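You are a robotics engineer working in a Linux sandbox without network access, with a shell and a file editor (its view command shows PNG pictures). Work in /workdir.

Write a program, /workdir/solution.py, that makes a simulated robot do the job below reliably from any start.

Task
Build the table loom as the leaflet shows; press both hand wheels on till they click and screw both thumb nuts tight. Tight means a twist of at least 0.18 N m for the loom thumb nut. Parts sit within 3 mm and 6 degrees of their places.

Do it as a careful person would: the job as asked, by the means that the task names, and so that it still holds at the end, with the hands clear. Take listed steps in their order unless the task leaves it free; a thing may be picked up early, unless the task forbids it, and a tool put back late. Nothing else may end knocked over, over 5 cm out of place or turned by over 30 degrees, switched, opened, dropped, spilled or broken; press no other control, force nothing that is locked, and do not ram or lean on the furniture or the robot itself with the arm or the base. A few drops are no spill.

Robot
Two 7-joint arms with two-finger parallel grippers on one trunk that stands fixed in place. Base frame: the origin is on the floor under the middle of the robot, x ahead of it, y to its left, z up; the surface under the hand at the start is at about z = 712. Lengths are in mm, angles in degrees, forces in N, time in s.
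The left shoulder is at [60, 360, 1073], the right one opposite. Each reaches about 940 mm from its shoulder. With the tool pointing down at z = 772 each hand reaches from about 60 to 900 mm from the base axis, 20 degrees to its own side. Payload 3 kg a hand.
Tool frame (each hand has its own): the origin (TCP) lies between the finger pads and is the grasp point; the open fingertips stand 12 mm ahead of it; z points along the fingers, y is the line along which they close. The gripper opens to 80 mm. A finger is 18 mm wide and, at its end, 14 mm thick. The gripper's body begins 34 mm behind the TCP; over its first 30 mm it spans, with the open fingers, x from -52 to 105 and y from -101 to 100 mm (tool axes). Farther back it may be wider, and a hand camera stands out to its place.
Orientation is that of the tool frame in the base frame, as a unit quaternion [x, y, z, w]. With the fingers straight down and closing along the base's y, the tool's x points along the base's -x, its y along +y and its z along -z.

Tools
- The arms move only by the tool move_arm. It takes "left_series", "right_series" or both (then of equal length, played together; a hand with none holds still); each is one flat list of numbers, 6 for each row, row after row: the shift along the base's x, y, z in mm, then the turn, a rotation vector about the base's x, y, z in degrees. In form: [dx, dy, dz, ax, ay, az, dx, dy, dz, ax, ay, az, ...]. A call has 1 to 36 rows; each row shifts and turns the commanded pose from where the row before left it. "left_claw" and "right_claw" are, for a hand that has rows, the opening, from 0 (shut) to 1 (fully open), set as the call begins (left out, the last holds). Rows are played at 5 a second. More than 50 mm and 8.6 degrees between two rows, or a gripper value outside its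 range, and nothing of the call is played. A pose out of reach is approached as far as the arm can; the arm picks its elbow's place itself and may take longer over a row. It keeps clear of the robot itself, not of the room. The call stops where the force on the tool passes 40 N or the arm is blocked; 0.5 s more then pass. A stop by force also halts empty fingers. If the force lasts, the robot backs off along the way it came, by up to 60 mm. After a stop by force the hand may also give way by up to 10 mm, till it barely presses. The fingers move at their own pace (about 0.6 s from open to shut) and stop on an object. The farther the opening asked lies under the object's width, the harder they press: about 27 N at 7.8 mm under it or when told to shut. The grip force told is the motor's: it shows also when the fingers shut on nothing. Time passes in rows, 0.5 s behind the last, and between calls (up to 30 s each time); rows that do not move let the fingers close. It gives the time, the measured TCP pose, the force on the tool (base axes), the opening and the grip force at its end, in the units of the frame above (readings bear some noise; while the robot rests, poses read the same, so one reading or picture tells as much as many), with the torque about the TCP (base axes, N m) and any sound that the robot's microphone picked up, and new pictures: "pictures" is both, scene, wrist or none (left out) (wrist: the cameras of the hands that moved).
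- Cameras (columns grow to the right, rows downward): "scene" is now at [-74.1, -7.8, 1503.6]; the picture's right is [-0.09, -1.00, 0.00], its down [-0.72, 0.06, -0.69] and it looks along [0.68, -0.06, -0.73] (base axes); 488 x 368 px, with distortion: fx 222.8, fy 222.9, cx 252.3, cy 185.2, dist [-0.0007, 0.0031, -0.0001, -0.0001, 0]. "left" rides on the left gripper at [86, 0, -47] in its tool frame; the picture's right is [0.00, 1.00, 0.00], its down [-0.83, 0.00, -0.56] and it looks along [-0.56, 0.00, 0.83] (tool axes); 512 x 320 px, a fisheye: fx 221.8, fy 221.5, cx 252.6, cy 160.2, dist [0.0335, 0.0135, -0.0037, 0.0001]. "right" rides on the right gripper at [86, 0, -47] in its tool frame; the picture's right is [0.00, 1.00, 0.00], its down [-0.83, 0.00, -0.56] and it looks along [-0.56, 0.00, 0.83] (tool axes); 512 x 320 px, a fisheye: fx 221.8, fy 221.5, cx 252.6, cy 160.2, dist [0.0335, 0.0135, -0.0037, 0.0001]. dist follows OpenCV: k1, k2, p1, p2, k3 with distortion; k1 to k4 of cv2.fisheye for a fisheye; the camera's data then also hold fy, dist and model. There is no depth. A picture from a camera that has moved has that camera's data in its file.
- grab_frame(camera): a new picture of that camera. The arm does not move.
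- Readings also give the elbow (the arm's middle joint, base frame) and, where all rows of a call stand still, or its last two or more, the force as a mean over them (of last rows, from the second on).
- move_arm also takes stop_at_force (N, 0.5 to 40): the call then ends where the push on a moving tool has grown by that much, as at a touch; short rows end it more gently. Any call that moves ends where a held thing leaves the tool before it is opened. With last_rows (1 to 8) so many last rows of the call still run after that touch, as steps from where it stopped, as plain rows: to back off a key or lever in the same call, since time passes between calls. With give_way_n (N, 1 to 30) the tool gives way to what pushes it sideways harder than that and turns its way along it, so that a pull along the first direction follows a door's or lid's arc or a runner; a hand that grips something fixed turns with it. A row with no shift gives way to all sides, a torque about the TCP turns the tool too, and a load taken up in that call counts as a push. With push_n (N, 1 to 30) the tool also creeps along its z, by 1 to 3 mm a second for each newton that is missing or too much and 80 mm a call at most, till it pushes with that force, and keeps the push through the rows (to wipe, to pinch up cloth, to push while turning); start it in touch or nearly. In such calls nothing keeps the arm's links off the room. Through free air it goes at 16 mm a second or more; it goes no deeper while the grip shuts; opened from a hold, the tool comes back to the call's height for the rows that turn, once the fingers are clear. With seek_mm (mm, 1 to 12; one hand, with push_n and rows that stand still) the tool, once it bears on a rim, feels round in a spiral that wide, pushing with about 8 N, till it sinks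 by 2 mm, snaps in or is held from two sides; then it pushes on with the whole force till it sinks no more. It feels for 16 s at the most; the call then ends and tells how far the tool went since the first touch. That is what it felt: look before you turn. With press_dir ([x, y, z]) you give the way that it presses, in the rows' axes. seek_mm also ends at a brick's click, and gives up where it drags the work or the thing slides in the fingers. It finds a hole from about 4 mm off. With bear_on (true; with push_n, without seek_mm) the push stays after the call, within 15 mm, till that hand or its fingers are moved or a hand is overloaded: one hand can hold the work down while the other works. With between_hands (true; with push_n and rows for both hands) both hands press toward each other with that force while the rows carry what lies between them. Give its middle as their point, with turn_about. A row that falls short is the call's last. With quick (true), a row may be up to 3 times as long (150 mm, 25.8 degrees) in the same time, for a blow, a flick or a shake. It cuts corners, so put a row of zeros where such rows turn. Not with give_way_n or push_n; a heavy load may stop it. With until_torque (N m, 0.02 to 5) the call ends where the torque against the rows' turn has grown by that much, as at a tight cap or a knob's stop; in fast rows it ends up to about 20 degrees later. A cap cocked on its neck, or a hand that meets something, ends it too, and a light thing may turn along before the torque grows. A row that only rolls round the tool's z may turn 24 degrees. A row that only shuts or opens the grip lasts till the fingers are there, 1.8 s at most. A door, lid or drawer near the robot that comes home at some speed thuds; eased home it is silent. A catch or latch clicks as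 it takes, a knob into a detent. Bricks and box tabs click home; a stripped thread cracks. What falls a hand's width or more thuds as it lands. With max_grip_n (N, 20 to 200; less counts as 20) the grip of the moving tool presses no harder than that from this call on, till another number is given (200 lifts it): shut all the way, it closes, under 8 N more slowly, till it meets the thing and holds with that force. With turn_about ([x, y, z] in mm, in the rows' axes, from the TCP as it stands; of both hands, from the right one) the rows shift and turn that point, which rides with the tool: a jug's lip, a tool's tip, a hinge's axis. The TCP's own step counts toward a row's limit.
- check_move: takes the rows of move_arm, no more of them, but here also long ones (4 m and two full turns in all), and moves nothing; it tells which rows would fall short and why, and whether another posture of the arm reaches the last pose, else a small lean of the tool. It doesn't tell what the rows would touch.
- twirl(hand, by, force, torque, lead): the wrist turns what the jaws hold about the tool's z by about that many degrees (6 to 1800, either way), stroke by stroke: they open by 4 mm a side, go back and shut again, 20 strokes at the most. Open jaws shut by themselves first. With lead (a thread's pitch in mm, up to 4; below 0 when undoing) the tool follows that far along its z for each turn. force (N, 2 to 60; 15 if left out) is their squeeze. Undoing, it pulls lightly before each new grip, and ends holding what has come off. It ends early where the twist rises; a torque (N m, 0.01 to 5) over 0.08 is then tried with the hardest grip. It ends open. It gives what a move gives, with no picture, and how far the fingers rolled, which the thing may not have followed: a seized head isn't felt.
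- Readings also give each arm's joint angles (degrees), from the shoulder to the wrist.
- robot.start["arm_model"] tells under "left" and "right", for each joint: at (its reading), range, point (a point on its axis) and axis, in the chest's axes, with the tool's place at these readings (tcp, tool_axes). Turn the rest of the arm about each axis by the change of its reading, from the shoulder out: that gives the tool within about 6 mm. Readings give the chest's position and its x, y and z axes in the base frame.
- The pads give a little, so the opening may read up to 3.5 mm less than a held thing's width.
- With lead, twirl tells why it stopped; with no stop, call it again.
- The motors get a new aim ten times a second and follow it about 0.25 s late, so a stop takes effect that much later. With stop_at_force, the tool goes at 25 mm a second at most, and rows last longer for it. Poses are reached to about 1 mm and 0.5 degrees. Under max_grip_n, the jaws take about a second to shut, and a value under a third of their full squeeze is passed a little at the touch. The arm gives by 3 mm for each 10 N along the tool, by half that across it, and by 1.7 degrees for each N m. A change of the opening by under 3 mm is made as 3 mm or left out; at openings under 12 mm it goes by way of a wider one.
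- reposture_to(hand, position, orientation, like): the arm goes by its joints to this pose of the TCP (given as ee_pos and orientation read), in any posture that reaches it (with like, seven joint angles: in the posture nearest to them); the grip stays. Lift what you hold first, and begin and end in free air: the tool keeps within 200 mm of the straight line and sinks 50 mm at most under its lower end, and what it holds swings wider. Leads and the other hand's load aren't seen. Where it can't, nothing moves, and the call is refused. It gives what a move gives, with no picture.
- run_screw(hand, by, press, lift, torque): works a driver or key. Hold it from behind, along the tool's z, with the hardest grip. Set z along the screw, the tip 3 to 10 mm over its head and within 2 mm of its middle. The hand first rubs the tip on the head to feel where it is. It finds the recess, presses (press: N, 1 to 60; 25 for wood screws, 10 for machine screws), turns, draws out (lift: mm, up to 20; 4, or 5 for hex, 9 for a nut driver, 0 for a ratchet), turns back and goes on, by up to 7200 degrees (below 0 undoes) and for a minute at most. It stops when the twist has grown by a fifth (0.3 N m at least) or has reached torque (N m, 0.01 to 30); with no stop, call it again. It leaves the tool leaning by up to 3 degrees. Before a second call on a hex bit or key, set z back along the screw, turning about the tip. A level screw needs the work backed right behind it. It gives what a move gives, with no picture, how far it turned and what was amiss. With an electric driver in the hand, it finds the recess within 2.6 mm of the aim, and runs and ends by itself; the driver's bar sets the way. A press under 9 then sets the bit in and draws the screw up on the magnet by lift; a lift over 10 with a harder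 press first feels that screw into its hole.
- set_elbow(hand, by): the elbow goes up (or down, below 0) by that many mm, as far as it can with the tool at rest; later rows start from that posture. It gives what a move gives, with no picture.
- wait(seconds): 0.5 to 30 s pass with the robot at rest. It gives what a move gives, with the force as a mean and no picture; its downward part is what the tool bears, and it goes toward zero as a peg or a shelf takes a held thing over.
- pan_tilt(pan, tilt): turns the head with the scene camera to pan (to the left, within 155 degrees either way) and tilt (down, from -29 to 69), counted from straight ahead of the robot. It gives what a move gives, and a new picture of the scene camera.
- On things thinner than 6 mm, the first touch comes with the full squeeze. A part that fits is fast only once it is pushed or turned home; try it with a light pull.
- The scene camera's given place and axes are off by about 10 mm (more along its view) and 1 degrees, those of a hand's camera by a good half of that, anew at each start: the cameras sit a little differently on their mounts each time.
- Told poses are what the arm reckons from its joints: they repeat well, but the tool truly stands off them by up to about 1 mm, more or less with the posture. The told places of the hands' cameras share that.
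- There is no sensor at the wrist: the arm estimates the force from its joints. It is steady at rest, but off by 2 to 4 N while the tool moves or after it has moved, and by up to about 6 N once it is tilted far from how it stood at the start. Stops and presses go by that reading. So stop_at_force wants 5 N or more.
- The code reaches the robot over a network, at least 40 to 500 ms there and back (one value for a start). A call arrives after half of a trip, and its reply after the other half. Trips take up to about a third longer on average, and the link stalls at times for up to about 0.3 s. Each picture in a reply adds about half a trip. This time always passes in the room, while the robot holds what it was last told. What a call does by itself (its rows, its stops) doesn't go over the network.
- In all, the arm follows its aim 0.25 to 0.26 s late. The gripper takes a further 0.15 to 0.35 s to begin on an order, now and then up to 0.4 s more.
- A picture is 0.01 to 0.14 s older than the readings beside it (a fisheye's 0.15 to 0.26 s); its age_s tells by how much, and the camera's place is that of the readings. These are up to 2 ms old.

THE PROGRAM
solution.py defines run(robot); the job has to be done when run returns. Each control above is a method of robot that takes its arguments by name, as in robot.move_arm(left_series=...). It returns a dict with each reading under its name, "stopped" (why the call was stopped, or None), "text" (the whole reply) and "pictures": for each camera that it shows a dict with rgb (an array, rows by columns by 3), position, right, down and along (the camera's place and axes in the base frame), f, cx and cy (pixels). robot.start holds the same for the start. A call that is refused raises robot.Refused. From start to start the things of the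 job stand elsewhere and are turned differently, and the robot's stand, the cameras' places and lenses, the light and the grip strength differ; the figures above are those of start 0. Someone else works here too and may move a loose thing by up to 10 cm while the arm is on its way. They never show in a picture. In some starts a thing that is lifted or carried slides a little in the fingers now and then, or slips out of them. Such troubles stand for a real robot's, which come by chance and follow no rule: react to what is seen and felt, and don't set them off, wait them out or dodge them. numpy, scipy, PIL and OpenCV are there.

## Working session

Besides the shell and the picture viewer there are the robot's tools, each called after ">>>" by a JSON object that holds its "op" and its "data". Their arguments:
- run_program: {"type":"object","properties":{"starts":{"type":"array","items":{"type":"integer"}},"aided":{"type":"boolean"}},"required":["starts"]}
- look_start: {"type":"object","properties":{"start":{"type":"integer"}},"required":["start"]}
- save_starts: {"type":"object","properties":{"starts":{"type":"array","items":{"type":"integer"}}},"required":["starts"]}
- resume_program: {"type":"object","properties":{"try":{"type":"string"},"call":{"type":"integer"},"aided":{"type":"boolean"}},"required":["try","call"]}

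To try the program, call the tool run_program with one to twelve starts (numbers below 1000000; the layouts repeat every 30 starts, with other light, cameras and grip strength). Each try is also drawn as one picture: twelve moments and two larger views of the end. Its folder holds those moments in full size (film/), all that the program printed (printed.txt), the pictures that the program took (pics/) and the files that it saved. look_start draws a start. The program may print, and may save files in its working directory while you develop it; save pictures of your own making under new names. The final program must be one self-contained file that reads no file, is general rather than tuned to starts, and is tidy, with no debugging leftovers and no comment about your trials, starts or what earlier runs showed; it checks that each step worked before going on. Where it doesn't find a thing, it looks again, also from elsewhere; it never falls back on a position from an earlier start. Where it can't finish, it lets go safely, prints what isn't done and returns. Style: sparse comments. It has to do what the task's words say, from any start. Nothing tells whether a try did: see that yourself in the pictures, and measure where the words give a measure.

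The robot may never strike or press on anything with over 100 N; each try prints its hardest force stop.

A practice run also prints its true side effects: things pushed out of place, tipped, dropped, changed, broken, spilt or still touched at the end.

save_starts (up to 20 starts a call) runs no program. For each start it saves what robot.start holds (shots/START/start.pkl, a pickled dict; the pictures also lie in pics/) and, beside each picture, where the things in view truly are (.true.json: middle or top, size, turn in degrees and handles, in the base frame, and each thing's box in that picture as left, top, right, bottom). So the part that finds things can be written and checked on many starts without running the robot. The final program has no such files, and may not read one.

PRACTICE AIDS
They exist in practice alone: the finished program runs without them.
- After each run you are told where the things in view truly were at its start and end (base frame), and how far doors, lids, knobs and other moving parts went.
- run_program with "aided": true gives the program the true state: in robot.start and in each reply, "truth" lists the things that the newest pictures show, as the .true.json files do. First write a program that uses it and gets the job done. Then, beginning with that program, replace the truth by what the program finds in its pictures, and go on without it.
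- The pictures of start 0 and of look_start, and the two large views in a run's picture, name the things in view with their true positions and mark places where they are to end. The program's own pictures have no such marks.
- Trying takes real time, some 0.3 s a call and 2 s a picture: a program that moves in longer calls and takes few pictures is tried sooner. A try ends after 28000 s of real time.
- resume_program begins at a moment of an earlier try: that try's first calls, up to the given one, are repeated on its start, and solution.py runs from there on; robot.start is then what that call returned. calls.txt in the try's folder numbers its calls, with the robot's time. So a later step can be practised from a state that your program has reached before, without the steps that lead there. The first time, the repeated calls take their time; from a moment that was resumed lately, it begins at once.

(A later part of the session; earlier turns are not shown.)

>>> {"op": "run_program", "data": {"starts": [0,1,2,3,4,5,9,13,15,18,20,25], "aided": true}}

```text
start 0: the program ran to its end; ended at 66 s after 35 calls; force stops 0; side effects: none; picture: runs/014_start0/film.png
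truly, at the start (base frame, mm): loom side middle [665.0, 235.0, 784.0], turned 0.0 degrees; loom side middle [665.0, 175.0, 784.0], turned 0.0 degrees; loom beam middle [727.0, -285.0, 731.0], turned -90.0 degrees; loom rod middle [735.0, -405.0, 726.0], turned -90.0 degrees; blue heddle middle [740.0, 115.0, 757.0], turned -90.0 degrees; loom beam middle [727.0, -345.0, 731.0], turned -90.0 degrees; loom rod middle [735.0, -455.0, 726.0], turned -90.0 degrees; yellow heddle middle [740.0, 60.0, 757.0], turned -90.0 degrees; bearing key middle [640.0, 97.0, 731.0], turned 103.0 degrees; bearing key middle [533.0, 31.0, 731.0], turned -11.0 degrees; bearing key middle [599.0, -38.0, 731.0], turned 64.0 degrees; bearing key middle [852.0, 13.0, 725.0], turned 146.0 degrees; loom top bar middle [543.0, -80.0, 731.0], turned 0.0 degrees; loom shuttle middle [499.0, -250.0, 724.0], turned -40.0 degrees; loom hand wheel middle [580.0, -284.0, 738.0], turned -90.0 degrees; loom thumb nut middle [630.0, -456.0, 724.0], turned 71.0 degrees
truly, at the end (base frame, mm): loom side middle [665.0, 235.0, 784.0], turned 0.0 degrees; loom side middle [665.0, 175.0, 784.0], turned 0.0 degrees; loom beam middle [727.0, -285.0, 731.0], turned -90.0 degrees; loom rod middle [735.0, -405.0, 726.0], turned -90.0 degrees; blue heddle middle [740.0, 115.0, 757.0], turned -90.0 degrees; loom beam middle [727.0, -345.0, 731.0], turned -90.0 degrees; loom rod middle [735.0, -455.0, 726.0], turned -90.0 degrees; yellow heddle middle [740.0, 60.0, 757.0], turned -90.0 degrees; bearing key middle [640.0, 97.0, 731.0], turned 103.0 degrees; bearing key middle [533.0, 31.0, 731.0], turned -11.0 degrees; bearing key middle [599.0, -38.0, 731.0], turned 64.0 degrees; bearing key middle [852.0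, 13.0, 725.0], turned 146.0 degrees; loom top bar middle [543.0, -80.0, 731.0], turned 0.0 degrees; loom shuttle middle [499.0, -250.0, 724.0], turned -40.0 degrees; loom hand wheel middle [580.0, -284.0, 738.0], turned -90.0 degrees; loom thumb nut middle [630.0, -456.0, 724.0], turned 71.0 degrees
s [675.2 224.3 907.8] F [-0.4 -2.3 -1.2] M [0.07, -0.05, -0.05] w 79.9 0.0 t 5.4 []
s [628.9 221.4 887. ] F [-1.  -1.7 -0.1] M [0.1, -0.26, 0.06] w 79.9 0.1 t 9.3 []
s [601.7  74.3 899.4] F [-2.  -1.  -0.4] M [-0.01, 0.01, 0.06] w 79.9 0.1 t 14.8 []
s [747.5  69.7 902.2] F [-1.7 -0.4  0.2] M [-0.16, 0.0, -0.01] w 79.9 0.2 t 17.9 []
s [645.9 -26.7 882.3] F [-0.9 -0.7  0. ] M [0.03, 0.03, 0.0] w 79.9 0.1 t 20.0 []
s [684.7 -39.2 893.8] F [-1.2 -2.4  0.1] M [0.19, -0.04, 0.08] w 79.9 0.0 t 22.9 []
s [720.9 -66.8 882.7] F [-2.9 -1.5  0.4] M [-0.02, -0.16, -0.11] w 79.9 0.0 t 26.4 []
s [617.2   9.7 899.6] F [-1.5 -2.2 -2.1] M [0.17, -0.08, -0.12] w 79.9 0.0 t 29.4 []
s [ 676.1 -456.1  908.4] F [0.1 0.1 1.8] M [0.27, -0.04, -0.19] w 79.9 0.1 t 37.3 []
s [ 629.1 -452.8  886.8] F [-0.2 -3.8  1.3] M [0.46, -0.02, -0.05] w 79.9 0.0 t 41.2 []
s [ 602.2 -306.   899.6] F [-1.1 -0.7  0.2] M [0.4, -0.23, 0.42] w 79.9 0.0 t 46.7 []
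s [ 747.2 -301.3  902.3] F [-0.7 -0.6  0.4] M [0.08, -0.12, -0.04] w 79.9 0.2 t 49.8 []
s [ 645.7 -205.5  882.2] F [ 0.3 -0.4 -0.3] M [0.23, 0.04, -0.07] w 79.9 0.2 t 51.9 []
s [ 684.6 -192.3  894.2] F [-2.  -3.1  0.1] M [0.48, -0.2, 0.02] w 79.9 0.0 t 54.8 []
s [ 737.6 -155.1  882.9] F [-0.5 -1.1 -0.7] M [0.19, -0.07, 0.02] w 79.9 0.0 t 58.3 []
s [ 617.1 -242.7  899.6] F [-0.5 -1.3  0.3] M [0.36, -0.07, 0.05] w 79.9 0.1 t 61.2 []

start 1: the program ran to its end; ended at 70 s after 35 calls; force stops 0; side effects: none; picture: runs/014_start1/film.png
truly, at the start (base frame, mm): loom side middle [665.0, 235.0, 784.0], turned 0.0 degrees; loom side middle [665.0, 175.0, 784.0], turned 0.0 degrees; loom beam middle [727.0, -285.0, 731.0], turned -90.0 degrees; loom rod middle [735.0, -405.0, 726.0], turned -90.0 degrees; blue heddle middle [740.0, 115.0, 757.0], turned -90.0 degrees; loom beam middle [727.0, -345.0, 731.0], turned -90.0 degrees; loom rod middle [735.0, -455.0, 726.0], turned -90.0 degrees; yellow heddle middle [740.0, 60.0, 757.0], turned -90.0 degrees; bearing key middle [614.0, 306.0, 721.0], turned 4.0 degrees; bearing key middle [632.0, 206.0, 731.0], turned 1.0 degrees; bearing key middle [578.0, 67.0, 731.0], turned 150.0 degrees; bearing key middle [604.0, -132.0, 731.0], turned -47.0 degrees; loom top bar middle [543.0, -80.0, 731.0], turned 0.0 degrees; loom shuttle middle [511.0, 103.0, 726.0], turned -11.0 degrees; loom hand wheel middle [580.0, -284.0, 738.0], turned -90.0 degrees; loom thumb nut middle [544.0, -424.0, 724.0], turned 41.0 degrees
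truly, at the end (base frame, mm): loom side middle [665.0, 235.0, 784.0], turned 0.0 degrees; loom side middle [665.0, 175.0, 784.0], turned 0.0 degrees; loom beam middle [727.0, -285.0, 731.0], turned -90.0 degrees; loom rod middle [735.0, -405.0, 726.0], turned -90.0 degrees; blue heddle middle [740.0, 115.0, 757.0], turned -90.0 degrees; loom beam middle [727.0, -345.0, 731.0], turned -90.0 degrees; loom rod middle [735.0, -455.0, 726.0], turned -90.0 degrees; yellow heddle middle [740.0, 60.0, 757.0], turned -90.0 degrees; bearing key middle [614.0, 306.0, 721.0], turned 4.0 degrees; bearing key middle [632.0, 206.0, 731.0], turned 1.0 degrees; bearing key middle [578.0, 67.0, 731.0], turned 150.0 degrees; bearing key middle [604.0, -132.0, 731.0], turned -47.0 degrees; loom top bar middle [543.0, -80.0, 731.0], turned 0.0 degrees; loom shuttle middle [511.0, 103.0, 726.0], turned -11.0 degrees; loom hand wheel middle [580.0, -284.0, 738.0], turned -90.0 degrees; loom thumb nut middle [544.0, -424.0, 724.0], turned 41.0 degrees
s [681.8 225.4 907.3] F [-1.7  1.   0.3] M [-0.04, -0.18, -0.01] w 80.0 0.0 t 5.3 []
s [635.2 224.2 886.5] F [ 0.  -0.5 -0.5] M [0.08, -0.15, -0.02] w 80.0 0.1 t 9.4 []
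s [603.5  78.8 899.3] F [-0.7  0.4 -1.4] M [0.07, 0.07, 0.19] w 80.0 0.1 t 15.2 []
s [749.4  70.6 902.2] F [-0.7  0.9 -0.4] M [-0.1, -0.12, -0.18] w 80.0 0.0 t 18.4 []
s [643.6 -22.7 881.8] F [ 0.   1.4 -1. ] M [-0.02, 0.19, 0.09] w 80.0 0.1 t 20.8 []
s [682.1 -36.6 893.8] F [-0.9  0.  -0.6] M [-0.07, -0.07, -0.04] w 80.0 0.1 t 23.8 []
s [734.2 -75.7 882.8] F [-1.2  0.5 -0.9] M [-0.02, -0.19, 0.06] w 80.0 0.0 t 27.7 []
s [617.2  15.7 899.5] F [ 0.8 -1.2 -0.6] M [0.18, 0.05, -0.06] w 80.0 0.1 t 31.0 []
s [ 658.2 -454.6  907.4] F [ 1.  -0.6 -1.3] M [0.01, 0.15, -0.09] w 80.0 0.0 t 39.0 []
s [ 610.8 -450.6  886.5] F [ 2.1 -0.2  1.7] M [-0.18, 0.13, 0.11] w 80.0 0.0 t 43.1 []
s [ 589.9 -303.5  899.4] F [-0.8 -0.8  2.6] M [0.27, -0.18, 0.02] w 80.0 0.1 t 48.8 []
s [ 735.6 -304.6  902.2] F [-0.2 -2.3 -0.7] M [0.16, -0.02, -0.03] w 80.0 0.1 t 52.1 []
s [ 636.6 -204.3  881.9] F [ 0.3 -1.5  0.9] M [0.14, 0.03, -0.13] w 80.0 0.0 t 54.5 []
s [ 676.8 -193.3  893.4] F [ 0.9 -2.4  1.2] M [0.16, -0.01, 0.04] w 80.0 0.1 t 57.6 []
s [ 730.4 -156.8  882.7] F [-1.6 -1.   0.8] M [0.11, -0.17, -0.04] w 80.0 0.1 t 61.5 []
s [ 607.8 -240.2  899.5] F [0.2 0.6 1.9] M [-0.04, 0.06, -0.03] w 80.0 0.1 t 64.7 []

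start 2: the program ran to its end; ended at 60 s after 35 calls; force stops 0; side effects: none; picture: runs/014_start2/film.png
truly, at the start (base frame, mm): loom side middle [665.0, 235.0, 784.0], turned 0.0 degrees; loom side middle [665.0, 175.0, 784.0], turned 0.0 degrees; loom beam middle [727.0, -285.0, 731.0], turned -90.0 degrees; loom rod middle [735.0, -405.0, 726.0], turned -90.0 degrees; blue heddle middle [740.0, 115.0, 757.0], turned -90.0 degrees; loom beam middle [727.0, -345.0, 731.0], turned -90.0 degrees; loom rod middle [735.0, -455.0, 726.0], turned -90.0 degrees; yellow heddle middle [740.0, 60.0, 757.0], turned -90.0 degrees; bearing key middle [645.0, 108.0, 731.0], turned -70.0 degrees; bearing key middle [833.0, 42.0, 725.0], turned 0.0 degrees; bearing key middle [516.0, 120.0, 731.0], turned -105.0 degrees; bearing key middle [652.0, 299.0, 725.0], turned 153.0 degrees; loom top bar middle [543.0, -80.0, 731.0], turned 0.0 degrees; loom shuttle middle [513.0, -243.0, 726.0], turned -13.0 degrees; loom hand wheel middle [580.0, -284.0, 738.0], turned -90.0 degrees; loom thumb nut middle [512.0, -343.0, 724.0], turned 123.0 degrees
truly, at the end (base frame, mm): loom side middle [665.0, 235.0, 784.0], turned 0.0 degrees; loom side middle [665.0, 175.0, 784.0], turned 0.0 degrees; loom beam middle [727.0, -285.0, 731.0], turned -90.0 degrees; loom rod middle [735.0, -405.0, 726.0], turned -90.0 degrees; blue heddle middle [740.0, 115.0, 757.0], turned -90.0 degrees; loom beam middle [727.0, -345.0, 731.0], turned -90.0 degrees; loom rod middle [735.0, -455.0, 726.0], turned -90.0 degrees; yellow heddle middle [740.0, 60.0, 757.0], turned -90.0 degrees; bearing key middle [645.0, 108.0, 731.0], turned -70.0 degrees; bearing key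 middle [833.0, 42.0, 725.0], turned 0.0 degrees; bearing key middle [516.0, 120.0, 731.0], turned -105.0 degrees; bearing key middle [652.0, 299.0, 725.0], turned 153.0 degrees; loom top bar middle [543.0, -80.0, 731.0], turned 0.0 degrees; loom shuttle middle [513.0, -243.0, 726.0], turned -13.0 degrees; loom hand wheel middle [580.0, -284.0, 738.0], turned -90.0 degrees; loom thumb nut middle [512.0, -343.0, 724.0], turned 123.0 degrees
s [669.4 230.4 907.6] F [-0.6  2.1  0. ] M [-0.17, 0.01, 0.13] w 79.9 0.1 t 4.3 []
s [622.6 227.3 887. ] F [ 1.9  3.4 -1.5] M [-0.36, 0.21, -0.02] w 79.9 0.0 t 8.0 []
s [595.5  80.3 899.5] F [-0.9  2.5  0.1] M [-0.28, -0.02, 0.0] w 79.9 0.0 t 13.2 []
s [741.   76.4 902.1] F [ 0.4 -0.5 -0.9] M [-0.05, 0.07, 0.09] w 79.9 0.1 t 16.1 []
s [639.4 -20.6 882. ] F [ 0.5  2.6 -1.6] M [-0.23, 0.22, 0.15] w 79.9 0.0 t 17.9 []
s [679.  -33.4 893.2] F [ 0.6  1.8 -1.6] M [-0.2, 0.14, -0.07] w 79.9 0.0 t 20.6 []
s [731.1 -70.7 883.2] F [ 1.2  3.7 -0.7] M [-0.39, 0.22, 0.05] w 79.9 0.2 t 23.9 []
s [611.2  17.4 899.7] F [ 1.8  1.8 -1.7] M [-0.13, 0.21, 0.05] w 79.9 0.0 t 26.6 []
s [ 669.6 -449.2  907.2] F [-0.4 -2.4  1.8] M [0.3, -0.18, 0.17] w 79.9 0.1 t 33.4 []
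s [ 623.1 -446.8  886.9] F [ 0.  -1.4  1.1] M [0.24, -0.14, 0.11] w 79.9 0.2 t 37.1 []
s [ 595.8 -300.   899.3] F [ 0.8 -4.   0.2] M [0.57, 0.11, 0.13] w 79.9 0.0 t 42.4 []
s [ 741.4 -295.6  902.1] F [ 0.7 -0.6  0.9] M [0.06, 0.11, 0.05] w 79.9 0.0 t 45.2 []
s [ 639.1 -198.2  881.7] F [ 2.4 -1.   0.3] M [0.22, 0.28, 0.28] w 79.9 0.1 t 47.1 []
s [ 678.9 -186.   893.6] F [ 0.2 -1.1  0.9] M [-0.07, 0.0, 0.0] w 79.9 0.1 t 49.8 []
s [ 731.6 -149.   882.3] F [-1.7  1.3  2.1] M [-0.07, -0.1, 0.11] w 79.9 0.1 t 53.1 []
s [ 611.9 -236.7  899.2] F [ 0.9 -1.   2.8] M [0.11, -0.02, 0.08] w 79.9 0.1 t 55.7 []

start 3: the program ran to its end; ended at 68 s after 35 calls; force stops 0; side effects: none; picture: runs/014_start3/film.png
truly, at the start (base frame, mm): loom side middle [665.0, 235.0, 784.0], turned 0.0 degrees; loom side middle [665.0, 175.0, 784.0], turned 0.0 degrees; loom beam middle [727.0, -285.0, 731.0], turned -90.0 degrees; loom rod middle [735.0, -405.0, 726.0], turned -90.0 degrees; blue heddle middle [740.0, 115.0, 757.0], turned -90.0 degrees; loom beam middle [727.0, -345.0, 731.0], turned -90.0 degrees; loom rod middle [735.0, -455.0, 726.0], turned -90.0 degrees; yellow heddle middle [740.0, 60.0, 757.0], turned -90.0 degrees; bearing key middle [615.0, 80.0, 731.0], turned 178.0 degrees; bearing key middle [611.0, -155.0, 731.0], turned -127.0 degrees; bearing key middle [511.0, 208.0, 731.0], turned -76.0 degrees; bearing key middle [589.0, 40.0, 731.0], turned 167.0 degrees; loom top bar middle [543.0, -80.0, 731.0], turned 0.0 degrees; loom shuttle middle [827.0, -182.0, 724.0], turned 178.0 degrees; loom hand wheel middle [580.0, -284.0, 738.0], turned -90.0 degrees; loom thumb nut middle [621.0, -477.0, 724.0], turned 38.0 degrees
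truly, at the end (base frame, mm): loom side middle [665.0, 235.0, 784.0], turned 0.0 degrees; loom side middle [665.0, 175.0, 784.0], turned 0.0 degrees; loom beam middle [727.0, -285.0, 731.0], turned -90.0 degrees; loom rod middle [735.0, -405.0, 726.0], turned -90.0 degrees; blue heddle middle [740.0, 115.0, 757.0], turned -90.0 degrees; loom beam middle [727.0, -345.0, 731.0], turned -90.0 degrees; loom rod middle [735.0, -455.0, 726.0], turned -90.0 degrees; yellow heddle middle [740.0, 60.0, 757.0], turned -90.0 degrees; bearing key middle [615.0, 80.0, 731.0], turned 178.0 degrees; bearing key middle [611.0, -155.0, 731.0], turned -127.0 degrees; bearing key middle [511.0, 208.0, 731.0], turned -76.0 degrees; bearing key middle [589.0, 40.0, 731.0], turned 167.0 degrees; loom top bar middle [543.0, -80.0, 731.0], turned 0.0 degrees; loom shuttle middle [827.0, -182.0, 724.0], turned 178.0 degrees; loom hand wheel middle [580.0, -284.0, 738.0], turned -90.0 degrees; loom thumb nut middle [621.0, -477.0, 724.0], turned 38.0 degrees
s [675.1 224.  907.3] F [-0.7 -0.5  0.9] M [0.02, -0.33, 0.0] w 79.9 0.0 t 4.7 []
s [629.  221.3 886.9] F [ 0.5 -0.2  0.8] M [-0.05, 0.07, 0.05] w 79.9 0.1 t 8.9 []
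s [601.7  74.4 899.4] F [ 1.1 -0.5  1.6] M [-0.05, 0.14, -0.25] w 79.9 0.1 t 14.6 []
s [746.9  70.  902.4] F [0.1 1.  2.1] M [-0.31, -0.05, -0.09] w 79.9 0.0 t 17.9 []
s [645.1 -26.5 881.3] F [ 0.5 -0.3  1.5] M [-0.04, -0.02, -0.11] w 79.9 0.0 t 20.2 []
s [684.5 -39.7 894. ] F [0.9 0.  1. ] M [-0.14, 0.18, -0.07] w 79.9 0.1 t 23.3 []
s [720.8 -66.7 883.2] F [0.6 0.2 2.6] M [-0.15, 0.16, -0.01] w 79.9 0.1 t 27.1 []
s [617.9  10.3 899.3] F [0.6 0.6 3.3] M [-0.11, 0.04, -0.06] w 79.9 0.0 t 30.2 []
s [ 675.7 -455.4  907.1] F [-1.1  0.1 -0.5] M [-0.02, 0.14, -0.03] w 79.9 0.0 t 37.8 []
s [ 629.2 -452.9  886.8] F [ 0.7 -0.9  0.4] M [0.11, 0.23, 0.33] w 79.9 0.0 t 41.9 []
s [ 601.4 -306.   900.1] F [-2.  -0.5 -0.6] M [0.11, -0.19, 0.34] w 79.9 0.1 t 47.7 []
s [ 746.9 -301.4  902.1] F [-1.4 -0.3 -0.3] M [0.02, -0.16, 0.03] w 79.9 0.0 t 50.9 []
s [ 645.7 -204.5  882.5] F [-1.  -0.3 -0.6] M [0.06, 0.1, 0.13] w 79.9 0.2 t 53.4 []
s [ 684.5 -192.7  894.4] F [-1.3  0.6 -0.5] M [-0.04, -0.02, 0.0] w 79.9 0.0 t 56.5 []
s [ 737.1 -154.9  882.7] F [-1.5 -0.1 -0.6] M [0.16, -0.02, -0.03] w 79.9 0.1 t 60.3 []
s [ 617.5 -242.8  899.6] F [-2.  -0.6 -1. ] M [0.16, -0.12, 0.1] w 79.9 0.0 t 63.4 []

start 4: the program ran to its end; ended at 60 s after 35 calls; force stops 0; side effects: none; picture: runs/014_start4/film.png
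truly, at the start (base frame, mm): loom side middle [665.0, 135.0, 784.0], turned 0.0 degrees; loom side middle [665.0, 75.0, 784.0], turned 0.0 degrees; loom beam middle [727.0, -384.0, 731.0], turned -90.0 degrees; loom rod middle [735.0, -504.0, 726.0], turned -90.0 degrees; blue heddle middle [740.0, 15.0, 757.0], turned -90.0 degrees; loom beam middle [727.0, -444.0, 731.0], turned -90.0 degrees; loom rod middle [735.0, -554.0, 726.0], turned -90.0 degrees; yellow heddle middle [740.0, -40.0, 757.0], turned -90.0 degrees; bearing key middle [585.0, -76.0, 731.0], turned 11.0 degrees; bearing key middle [496.0, 48.0, 725.0], turned 82.0 degrees; bearing key middle [513.0, -62.0, 731.0], turned -116.0 degrees; bearing key middle [828.0, -134.0, 725.0], turned -92.0 degrees; loom top bar middle [543.0, -180.0, 731.0], turned 0.0 degrees; loom shuttle middle [546.0, -548.0, 726.0], turned 56.0 degrees; loom hand wheel middle [580.0, -384.0, 738.0], turned -90.0 degrees; loom thumb nut middle [834.0, -571.0, 718.0], turned 144.0 degrees
truly, at the end (base frame, mm): loom side middle [665.0, 135.0, 784.0], turned 0.0 degrees; loom side middle [665.0, 75.0, 784.0], turned 0.0 degrees; loom beam middle [727.0, -384.0, 731.0], turned -90.0 degrees; loom rod middle [735.0, -504.0, 726.0], turned -90.0 degrees; blue heddle middle [740.0, 15.0, 757.0], turned -90.0 degrees; loom beam middle [727.0, -444.0, 731.0], turned -90.0 degrees; loom rod middle [735.0, -554.0, 726.0], turned -90.0 degrees; yellow heddle middle [740.0, -40.0, 757.0], turned -90.0 degrees; bearing key middle [585.0, -76.0, 731.0], turned 11.0 degrees; bearing key middle [496.0, 48.0, 725.0], turned 82.0 degrees; bearing key middle [513.0, -62.0, 731.0], turned -116.0 degrees; bearing key middle [828.0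, -134.0, 725.0], turned -92.0 degrees; loom top bar middle [543.0, -180.0, 731.0], turned 0.0 degrees; loom shuttle middle [546.0, -548.0, 726.0], turned 56.0 degrees; loom hand wheel middle [580.0, -384.0, 738.0], turned -90.0 degrees; loom thumb nut middle [834.0, -571.0, 718.0], turned 144.0 degrees
s [675.1 116.4 907.3] F [-0.5 -0.6 -0.2] M [0.08, -0.08, 0.04] w 80.0 0.1 t 3.9 []
s [629.  113.3 886.7] F [-2.8 -1.3 -0.9] M [0.1, -0.33, 0.1] w 80.0 0.0 t 7.6 []
s [601.2 -34.  899.5] F [-0.1  1.   1.4] M [-0.07, 0.02, 0.06] w 80.0 0.1 t 12.9 []
s [747.1 -37.7 902.4] F [0.4 0.6 0.3] M [0.0, -0.04, 0.06] w 80.0 0.1 t 15.8 []
s [ 629.9 -121.8  881. ] F [0.5 0.3 0. ] M [-0.05, 0.04, -0.07] w 80.0 0.0 t 17.7 []
s [ 684.2 -147.6  894. ] F [-3.3 -0.1  0.5] M [0.09, -0.41, -0.02] w 80.0 0.0 t 20.4 []
s [ 674.7 -135.4  882.5] F [-1.4  0.7  0.7] M [-0.14, -0.21, -0.02] w 80.0 0.1 t 23.7 []
s [617.1 -98.2 899.5] F [-0.9 -1.  -0.1] M [0.12, -0.18, -0.08] w 80.0 0.0 t 26.4 []
s [ 675.3 -563.3  907.5] F [-1.   0.   0.6] M [-0.02, -0.09, -0.02] w 80.0 0.1 t 33.4 []
s [ 628.5 -561.2  887. ] F [-0.1  0.7  0.5] M [-0.02, 0.0, -0.04] w 80.0 0.0 t 37.1 []
s [ 601.6 -414.6  899.6] F [-0.6  0.1  0.1] M [-0.03, 0.05, -0.02] w 80.0 0.1 t 42.4 []
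s [ 747.2 -409.6  901.9] F [-0.7  0.7  0.9] M [-0.25, -0.1, -0.04] w 80.0 0.0 t 45.2 []
s [ 644.7 -312.9  881.4] F [0.9 0.2 1.8] M [-0.12, 0.0, -0.01] w 80.0 0.0 t 47.1 []
s [ 683.8 -300.9  894. ] F [-2.1  0.3  0.2] M [-0.17, -0.14, -0.11] w 80.0 0.0 t 49.8 []
s [ 737.5 -263.   882.7] F [-0.7 -0.4  1.2] M [0.0, -0.1, 0.0] w 80.0 0.0 t 53.1 []
s [ 617.3 -351.2  899.5] F [-0.5  0.   0.3] M [0.02, 0.12, -0.05] w 80.0 0.2 t 55.8 []

start 5: the program ran to its end; ended at 61 s after 35 calls; force stops 0; side effects: none; picture: runs/014_start5/film.png
truly, at the start (base frame, mm): loom side middle [665.0, 235.0, 784.0], turned 0.0 degrees; loom side middle [665.0, 175.0, 784.0], turned 0.0 degrees; loom beam middle [727.0, -285.0, 731.0], turned -90.0 degrees; loom rod middle [735.0, -405.0, 726.0], turned -90.0 degrees; blue heddle middle [740.0, 115.0, 757.0], turned -90.0 degrees; loom beam middle [727.0, -345.0, 731.0], turned -90.0 degrees; loom rod middle [735.0, -455.0, 726.0], turned -90.0 degrees; yellow heddle middle [740.0, 60.0, 757.0], turned -90.0 degrees; bearing key middle [596.0, 284.0, 725.0], turned 0.0 degrees; bearing key middle [501.0, 41.0, 725.0], turned -78.0 degrees; bearing key middle [689.0, 146.0, 731.0], turned -178.0 degrees; bearing key middle [835.0, 35.0, 725.0], turned 106.0 degrees; loom top bar middle [543.0, -80.0, 731.0], turned 0.0 degrees; loom shuttle middle [508.0, -210.0, 726.0], turned 40.0 degrees; loom hand wheel middle [580.0, -284.0, 738.0], turned -90.0 degrees; loom thumb nut middle [605.0, -430.0, 724.0], turned -90.0 degrees
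truly, at the end (base frame, mm): loom side middle [665.0, 235.0, 784.0], turned 0.0 degrees; loom side middle [665.0, 175.0, 784.0], turned 0.0 degrees; loom beam middle [727.0, -285.0, 731.0], turned -90.0 degrees; loom rod middle [735.0, -405.0, 726.0], turned -90.0 degrees; blue heddle middle [740.0, 115.0, 757.0], turned -90.0 degrees; loom beam middle [727.0, -345.0, 731.0], turned -90.0 degrees; loom rod middle [735.0, -455.0, 726.0], turned -90.0 degrees; yellow heddle middle [740.0, 60.0, 757.0], turned -90.0 degrees; bearing key middle [596.0, 284.0, 725.0], turned 0.0 degrees; bearing key middle [501.0, 41.0, 725.0], turned -78.0 degrees; bearing key middle [689.0, 146.0, 731.0], turned -178.0 degrees; bearing key middle [835.0, 35.0, 725.0], turned 106.0 degrees; loom top bar middle [543.0, -80.0, 731.0], turned 0.0 degrees; loom shuttle middle [508.0, -210.0, 726.0], turned 40.0 degrees; loom hand wheel middle [580.0, -284.0, 738.0], turned -90.0 degrees; loom thumb nut middle [605.0, -430.0, 724.0], turned -90.0 degrees
s [675.9 230.4 907.2] F [-0.2  0.2  0.5] M [-0.01, 0.05, 0.0] w 80.1 0.0 t 4.3 []
s [629.  227.4 887. ] F [ 0.4 -1.1  0.5] M [0.15, 0.04, -0.12] w 80.1 0.0 t 8.0 []
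s [601.9  80.4 899.4] F [-0.3  1.1  0. ] M [-0.1, 0.06, 0.0] w 80.1 0.0 t 13.3 []
s [747.4  76.1 902.1] F [-0.5 -0.4  1.4] M [0.06, -0.08, 0.02] w 80.1 0.0 t 16.2 []
s [645.4 -20.3 881.3] F [-0.5  0.   0.6] M [-0.03, -0.01, -0.04] w 80.1 0.0 t 18.1 []
s [684.2 -33.2 894. ] F [-1.2 -0.8 -0.2] M [0.04, -0.22, 0.0] w 80.1 0.0 t 20.8 []
s [736.9 -70.5 882.4] F [-0.5 -0.3  0.5] M [0.1, 0.0, 0.0] w 80.1 0.1 t 24.1 []
s [617.6  17.4 899.5] F [ 0.2 -1.2 -0.3] M [0.06, 0.08, -0.08] w 80.1 0.0 t 26.8 []
s [ 675.7 -449.1  907.1] F [-2.3 -1.1  1.2] M [0.0, -0.43, 0.23] w 80.1 0.0 t 33.6 []
s [ 628.8 -447.1  886.8] F [-0.2  1.4  1.4] M [-0.39, -0.16, 0.38] w 80.1 0.0 t 37.3 []
s [ 601.6 -299.9  899.3] F [-1.2 -2.   1.6] M [-0.06, -0.33, 0.09] w 80.1 0.1 t 42.6 []
s [ 746.9 -295.   901.8] F [-1.4 -1.3  1.4] M [0.03, -0.27, 0.07] w 80.1 0.1 t 45.5 []
s [ 645.  -198.4  881.8] F [-0.5 -2.   1.6] M [0.21, -0.16, 0.13] w 80.1 0.0 t 47.4 []
s [ 684.2 -185.3  893.5] F [-1.2 -1.3  2.7] M [-0.09, -0.31, 0.24] w 80.1 0.1 t 50.1 []
s [ 737.  -148.7  882.8] F [-0.9 -0.6  2. ] M [0.05, -0.29, 0.1] w 80.1 0.1 t 53.4 []
s [ 617.4 -236.6  899.3] F [-1.5 -1.   1.9] M [-0.19, -0.23, 0.13] w 80.1 0.0 t 56.1 []

start 9: the program ran to its end; ended at 59 s after 35 calls; force stops 0; side effects: none; picture: runs/014_start9/film.png
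truly, at the start (base frame, mm): loom side middle [665.0, 235.0, 784.0], turned 0.0 degrees; loom side middle [665.0, 175.0, 784.0], turned 0.0 degrees; loom beam middle [727.0, -285.0, 731.0], turned -90.0 degrees; loom rod middle [735.0, -405.0, 726.0], turned -90.0 degrees; blue heddle middle [740.0, 115.0, 757.0], turned -90.0 degrees; loom beam middle [727.0, -345.0, 731.0], turned -90.0 degrees; loom rod middle [735.0, -455.0, 726.0], turned -90.0 degrees; yellow heddle middle [740.0, 60.0, 757.0], turned -90.0 degrees; bearing key middle [513.0, 88.0, 731.0], turned 118.0 degrees; bearing key middle [511.0, 20.0, 731.0], turned 162.0 degrees; bearing key middle [851.0, -17.0, 721.0], turned 116.0 degrees; bearing key middle [655.0, 304.0, 721.0], turned -170.0 degrees; loom top bar middle [543.0, -80.0, 731.0], turned 0.0 degrees; loom shuttle middle [548.0, -213.0, 726.0], turned -121.0 degrees; loom hand wheel middle [580.0, -284.0, 738.0], turned -90.0 degrees; loom thumb nut middle [626.0, -448.0, 724.0], turned 89.0 degrees
truly, at the end (base frame, mm): loom side middle [665.0, 235.0, 784.0], turned 0.0 degrees; loom side middle [665.0, 175.0, 784.0], turned 0.0 degrees; loom beam middle [727.0, -285.0, 731.0], turned -90.0 degrees; loom rod middle [735.0, -405.0, 726.0], turned -90.0 degrees; blue heddle middle [740.0, 115.0, 757.0], turned -90.0 degrees; loom beam middle [727.0, -345.0, 731.0], turned -90.0 degrees; loom rod middle [735.0, -455.0, 726.0], turned -90.0 degrees; yellow heddle middle [740.0, 60.0, 757.0], turned -90.0 degrees; bearing key middle [513.0, 88.0, 731.0], turned 118.0 degrees; bearing key middle [511.0, 20.0, 731.0], turned 162.0 degrees; bearing key middle [851.0, -17.0, 721.0], turned 116.0 degrees; bearing key middle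 [655.0, 304.0, 721.0], turned -170.0 degrees; loom top bar middle [543.0, -80.0, 731.0], turned 0.0 degrees; loom shuttle middle [548.0, -213.0, 726.0], turned -121.0 degrees; loom hand wheel middle [580.0, -284.0, 738.0], turned -90.0 degrees; loom thumb nut middle [626.0, -448.0, 724.0], turned 89.0 degrees
s [669.9 224.  907.4] F [ 2.1 -0.5  1.7] M [0.12, 0.26, 0.04] w 80.1 0.0 t 3.9 []
s [623.1 221.5 887.1] F [ 1.5 -3.9  1.4] M [0.48, 0.24, 0.15] w 80.1 0.0 t 7.5 []
s [596.1  74.6 900.2] F [-0.3 -1.3  0.2] M [0.11, 0.16, 0.17] w 80.1 0.1 t 12.7 []
s [741.   70.9 902. ] F [-0.1 -0.7  0.5] M [0.09, 0.07, 0.09] w 80.1 0.0 t 15.6 []
s [639.4 -25.9 882.4] F [ 0.6 -1.   0.4] M [0.18, 0.18, -0.04] w 80.1 0.0 t 17.4 []
s [678.6 -39.3 894.3] F [-2.  -2.1 -0.8] M [0.14, -0.21, 0.13] w 80.1 0.1 t 20.0 []
s [731.2 -76.4 882.9] F [-0.1 -0.5  2. ] M [0.04, 0.11, 0.05] w 80.1 0.1 t 23.2 []
s [610.9  11.8 899.6] F [ 0.2 -1.8  0.9] M [0.29, 0.05, 0.09] w 80.1 0.1 t 25.9 []
s [ 670.5 -455.5  907.8] F [-2.1 -0.8 -0.5] M [0.16, -0.28, -0.09] w 80.1 0.0 t 32.8 []
s [ 623.5 -453.4  887.4] F [-0.2 -1.3 -0.6] M [0.3, -0.05, -0.03] w 80.1 0.1 t 36.4 []
s [ 596.1 -306.4  899.8] F [-2.4  0.1  0.4] M [0.11, -0.2, 0.21] w 80.1 0.0 t 41.6 []
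s [ 742.1 -301.7  902.2] F [-1.5 -0.9 -0.3] M [0.18, -0.31, -0.02] w 80.1 0.0 t 44.5 []
s [ 639.8 -205.6  882.1] F [-2.1 -2.  -0.1] M [0.34, -0.26, 0.08] w 80.1 0.1 t 46.4 []
s [ 679.3 -192.5  894.3] F [-0.8 -0.5 -0.6] M [0.14, -0.16, -0.09] w 80.1 0.0 t 49.1 []
s [ 731.7 -155.2  882.6] F [-1.9 -2.1  0.3] M [0.38, -0.19, 0.05] w 80.1 0.0 t 52.3 []
s [ 611.5 -243.1  899.9] F [-1.8 -0.3 -0.2] M [0.2, -0.26, 0.06] w 80.1 0.1 t 55.0 []

start 13: the program ran to its end; ended at 62 s after 35 calls; force stops 0; side effects: none; picture: runs/014_start13/film.png
truly, at the start (base frame, mm): loom side middle [665.0, 135.0, 784.0], turned 0.0 degrees; loom side middle [665.0, 75.0, 784.0], turned 0.0 degrees; loom beam middle [727.0, -385.0, 731.0], turned -90.0 degrees; loom rod middle [735.0, -505.0, 726.0], turned -90.0 degrees; blue heddle middle [740.0, 15.0, 757.0], turned -90.0 degrees; loom beam middle [727.0, -445.0, 731.0], turned -90.0 degrees; loom rod middle [735.0, -555.0, 726.0], turned -90.0 degrees; yellow heddle middle [740.0, -40.0, 757.0], turned -90.0 degrees; bearing key middle [609.0, -96.0, 731.0], turned 15.0 degrees; bearing key middle [501.0, 28.0, 725.0], turned 38.0 degrees; bearing key middle [568.0, 46.0, 731.0], turned -176.0 degrees; bearing key middle [579.0, -11.0, 731.0], turned 38.0 degrees; loom top bar middle [543.0, -180.0, 731.0], turned 0.0 degrees; loom shuttle middle [527.0, -321.0, 726.0], turned -164.0 degrees; loom hand wheel middle [580.0, -384.0, 738.0], turned -90.0 degrees; loom thumb nut middle [619.0, -493.0, 724.0], turned 88.0 degrees
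truly, at the end (base frame, mm): loom side middle [665.0, 135.0, 784.0], turned 0.0 degrees; loom side middle [665.0, 75.0, 784.0], turned 0.0 degrees; loom beam middle [727.0, -385.0, 731.0], turned -90.0 degrees; loom rod middle [735.0, -505.0, 726.0], turned -90.0 degrees; blue heddle middle [740.0, 15.0, 757.0], turned -90.0 degrees; loom beam middle [727.0, -445.0, 731.0], turned -90.0 degrees; loom rod middle [735.0, -555.0, 726.0], turned -90.0 degrees; yellow heddle middle [740.0, -40.0, 757.0], turned -90.0 degrees; bearing key middle [609.0, -96.0, 731.0], turned 15.0 degrees; bearing key middle [501.0, 28.0, 725.0], turned 38.0 degrees; bearing key middle [568.0, 46.0, 731.0], turned -176.0 degrees; bearing key middle [579.0, -11.0, 731.0], turned 38.0 degrees; loom top bar middle [543.0, -180.0, 731.0], turned 0.0 degrees; loom shuttle middle [527.0, -321.0, 726.0], turned -164.0 degrees; loom hand wheel middle [580.0, -384.0, 738.0], turned -90.0 degrees; loom thumb nut middle [619.0, -493.0, 724.0], turned 88.0 degrees
s [669.2 128.6 907.4] F [0.2 1.3 0.7] M [-0.14, 0.03, 0.11] w 80.1 0.0 t 4.0 []
s [623.1 125.8 886.7] F [ 0.3 -1.2 -0.6] M [0.02, 0.21, -0.08] w 80.1 0.1 t 7.7 []
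s [595.3 -21.1 899.3] F [ 0.3 -0.6  0.2] M [0.16, 0.09, 0.14] w 80.1 0.1 t 13.1 []
s [741.3 -26.  902.1] F [-0.8  1.   0. ] M [-0.23, 0.03, -0.03] w 80.1 0.1 t 16.1 []
s [ 624.3 -109.6  881.5] F [0.7 0.4 1. ] M [0.02, 0.23, 0.26] w 80.1 0.1 t 18.1 []
s [ 678.4 -134.8  893.7] F [ 0.6 -0.5 -1.9] M [-0.07, -0.08, -0.04] w 80.1 0.0 t 20.8 []
s [ 684.2 -135.6  882.1] F [-0.1 -0.6  0.1] M [0.1, -0.1, 0.0] w 80.1 0.1 t 24.2 []
s [610.9 -85.4 899.1] F [-0.7 -0.1  0. ] M [0.08, 0.03, 0.21] w 80.1 0.0 t 27.0 []
s [ 669.5 -551.8  907.9] F [-0.1 -2.  -1.6] M [0.38, 0.06, 0.06] w 80.1 0.0 t 34.5 []
s [ 622.6 -549.9  886.6] F [ 2.1 -0.7 -0.5] M [0.11, 0.43, -0.05] w 80.1 0.0 t 38.3 []
s [ 595.5 -402.2  899.8] F [ 0.  -1.4  0.2] M [0.11, 0.13, -0.22] w 80.1 0.1 t 43.7 []
s [ 741.3 -397.8  902.4] F [ 0.2 -0.4 -1. ] M [-0.01, 0.18, -0.1] w 80.1 0.2 t 46.7 []
s [ 639.  -301.4  881.5] F [-2.1 -1.  -2.7] M [0.22, 0.09, 0.0] w 80.1 0.0 t 48.7 []
s [ 678.4 -288.6  894.2] F [ 0.6 -0.7  0.9] M [-0.03, 0.3, -0.27] w 80.1 0.1 t 51.5 []
s [ 731.8 -251.5  882.5] F [-1.4 -0.6 -0.7] M [0.05, -0.1, -0.23] w 80.1 0.1 t 54.9 []
s [ 611.5 -339.1  899.9] F [-0.7 -0.7  0. ] M [0.18, 0.01, -0.2] w 80.1 0.1 t 57.6 []

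start 15: the program ran to its end; ended at 71 s after 35 calls; force stops 0; side effects: none; picture: runs/014_start15/film.png
truly, at the start (base frame, mm): loom side middle [665.0, 235.0, 784.0], turned 0.0 degrees; loom side middle [665.0, 175.0, 784.0], turned 0.0 degrees; loom beam middle [727.0, -285.0, 731.0], turned -90.0 degrees; loom rod middle [735.0, -405.0, 726.0], turned -90.0 degrees; blue heddle middle [740.0, 115.0, 757.0], turned -90.0 degrees; loom beam middle [727.0, -345.0, 731.0], turned -90.0 degrees; loom rod middle [735.0, -455.0, 726.0], turned -90.0 degrees; yellow heddle middle [740.0, 60.0, 757.0], turned -90.0 degrees; bearing key middle [612.0, 287.0, 725.0], turned -90.0 degrees; bearing key middle [603.0, -45.0, 731.0], turned -60.0 degrees; bearing key middle [502.0, 121.0, 725.0], turned -78.0 degrees; bearing key middle [563.0, 90.0, 731.0], turned -105.0 degrees; loom top bar middle [543.0, -80.0, 731.0], turned 0.0 degrees; loom shuttle middle [511.0, -228.0, 726.0], turned -112.0 degrees; loom hand wheel middle [580.0, -284.0, 738.0], turned -90.0 degrees; loom thumb nut middle [573.0, -473.0, 724.0], turned -101.0 degrees
truly, at the end (base frame, mm): loom side middle [665.0, 235.0, 784.0], turned 0.0 degrees; loom side middle [665.0, 175.0, 784.0], turned 0.0 degrees; loom beam middle [727.0, -285.0, 731.0], turned -90.0 degrees; loom rod middle [735.0, -405.0, 726.0], turned -90.0 degrees; blue heddle middle [740.0, 115.0, 757.0], turned -90.0 degrees; loom beam middle [727.0, -345.0, 731.0], turned -90.0 degrees; loom rod middle [735.0, -455.0, 726.0], turned -90.0 degrees; yellow heddle middle [740.0, 60.0, 757.0], turned -90.0 degrees; bearing key middle [612.0, 287.0, 725.0], turned -90.0 degrees; bearing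 key middle [603.0, -45.0, 731.0], turned -60.0 degrees; bearing key middle [502.0, 121.0, 725.0], turned -78.0 degrees; bearing key middle [563.0, 90.0, 731.0], turned -105.0 degrees; loom top bar middle [543.0, -80.0, 731.0], turned 0.0 degrees; loom shuttle middle [511.0, -228.0, 726.0], turned -112.0 degrees; loom hand wheel middle [580.0, -284.0, 738.0], turned -90.0 degrees; loom thumb nut middle [573.0, -473.0, 724.0], turned -101.0 degrees
s [669.4 242.  908. ] F [ 1.3 -1.8  0.6] M [0.22, 0.15, -0.04] w 79.9 0.1 t 4.5 []
s [622.9 240.3 887.1] F [ 2.1 -2.7  2.7] M [0.36, 0.07, -0.16] w 79.9 0.0 t 8.9 []
s [595.4  92.5 899.1] F [ 0.1  1.5 -0.2] M [-0.18, 0.07, -0.02] w 79.9 0.1 t 14.8 []
s [740.9  88.4 902.2] F [ 1.8 -0.2  1.5] M [0.0, 0.12, -0.04] w 79.9 0.0 t 18.3 []
s [639.3  -8.4 881.4] F [-0.1 -1.6  0.8] M [0.16, -0.01, -0.04] w 79.9 0.0 t 20.8 []
s [678.1 -20.9 893.5] F [ 2.  -2.7  0.6] M [0.18, 0.07, 0.07] w 79.9 0.1 t 24.1 []
s [731.  -57.9 882.9] F [ 1.4 -1.3  1.9] M [0.05, 0.17, -0.12] w 79.9 0.0 t 28.1 []
s [610.9  29.4 899.6] F [1.8 0.1 0.3] M [0.05, 0.04, 0.0] w 79.9 0.1 t 31.4 []
s [ 669.9 -437.1  908. ] F [-1.9  0.3 -1.8] M [-0.23, -0.03, -0.07] w 79.9 0.0 t 39.2 []
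s [ 623.6 -434.8  887.5] F [-0.7 -0.6 -0.7] M [0.25, 0.0, -0.03] w 79.9 0.1 t 43.5 []
s [ 595.9 -288.   899.6] F [-1.6 -0.4 -0.2] M [-0.01, -0.14, -0.1] w 79.9 0.0 t 49.4 []
s [ 741.6 -283.7  902.1] F [-2.1 -0.6  0.3] M [-0.1, -0.16, 0.0] w 79.9 0.0 t 53.0 []
s [ 639.3 -186.2  882.5] F [-1.8 -0.7 -1.6] M [0.13, -0.11, 0.05] w 79.9 0.0 t 55.5 []
s [ 678.7 -173.8  894.4] F [-2.5 -1.7 -0.4] M [0.05, -0.1, -0.12] w 79.9 0.0 t 58.8 []
s [ 731.8 -136.6  882.7] F [-2.6 -1.2  0.5] M [0.02, -0.28, -0.03] w 79.9 0.1 t 62.8 []
s [ 611.2 -224.7  899.6] F [-1.6  1.4 -1.6] M [-0.04, -0.01, -0.06] w 79.9 0.1 t 66.1 []

start 18: the program ran to its end; ended at 62 s after 35 calls; force stops 0; side effects: none; picture: runs/014_start18/film.png
truly, at the start (base frame, mm): loom side middle [665.0, 235.0, 784.0], turned 0.0 degrees; loom side middle [665.0, 175.0, 784.0], turned 0.0 degrees; loom beam middle [727.0, -285.0, 731.0], turned -90.0 degrees; loom rod middle [735.0, -405.0, 726.0], turned -90.0 degrees; blue heddle middle [740.0, 115.0, 757.0], turned -90.0 degrees; loom beam middle [727.0, -345.0, 731.0], turned -90.0 degrees; loom rod middle [735.0, -455.0, 726.0], turned -90.0 degrees; yellow heddle middle [740.0, 60.0, 757.0], turned -90.0 degrees; bearing key middle [578.0, 120.0, 731.0], turned -90.0 degrees; bearing key middle [635.0, 51.0, 731.0], turned 149.0 degrees; bearing key middle [512.0, 56.0, 731.0], turned 127.0 degrees; bearing key middle [550.0, 55.0, 732.0], turned -90.0 degrees; loom top bar middle [543.0, -80.0, 731.0], turned 0.0 degrees; loom shuttle middle [539.0, -210.0, 726.0], turned 130.0 degrees; loom hand wheel middle [580.0, -284.0, 738.0], turned -90.0 degrees; loom thumb nut middle [612.0, -495.0, 722.0], turned -75.0 degrees
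truly, at the end (base frame, mm): loom side middle [665.0, 235.0, 784.0], turned 0.0 degrees; loom side middle [665.0, 175.0, 784.0], turned 0.0 degrees; loom beam middle [727.0, -285.0, 731.0], turned -90.0 degrees; loom rod middle [735.0, -405.0, 726.0], turned -90.0 degrees; blue heddle middle [740.0, 115.0, 757.0], turned -90.0 degrees; loom beam middle [727.0, -345.0, 731.0], turned -90.0 degrees; loom rod middle [735.0, -455.0, 726.0], turned -90.0 degrees; yellow heddle middle [740.0, 60.0, 757.0], turned -90.0 degrees; bearing key middle [578.0, 120.0, 731.0], turned -90.0 degrees; bearing key middle [635.0, 51.0, 731.0], turned 149.0 degrees; bearing key middle [512.0, 56.0, 731.0], turned 127.0 degrees; bearing key middle [550.0, 55.0, 732.0], turned -90.0 degrees; loom top bar middle [543.0, -80.0, 731.0], turned 0.0 degrees; loom shuttle middle [539.0, -210.0, 726.0], turned 130.0 degrees; loom hand wheel middle [580.0, -284.0, 738.0], turned -90.0 degrees; loom thumb nut middle [612.0, -495.0, 722.0], turned -75.0 degrees
s [675.8 230.4 907.7] F [-0.5 -0.7 -1. ] M [0.01, -0.31, 0.18] w 80.0 0.1 t 4.4 []
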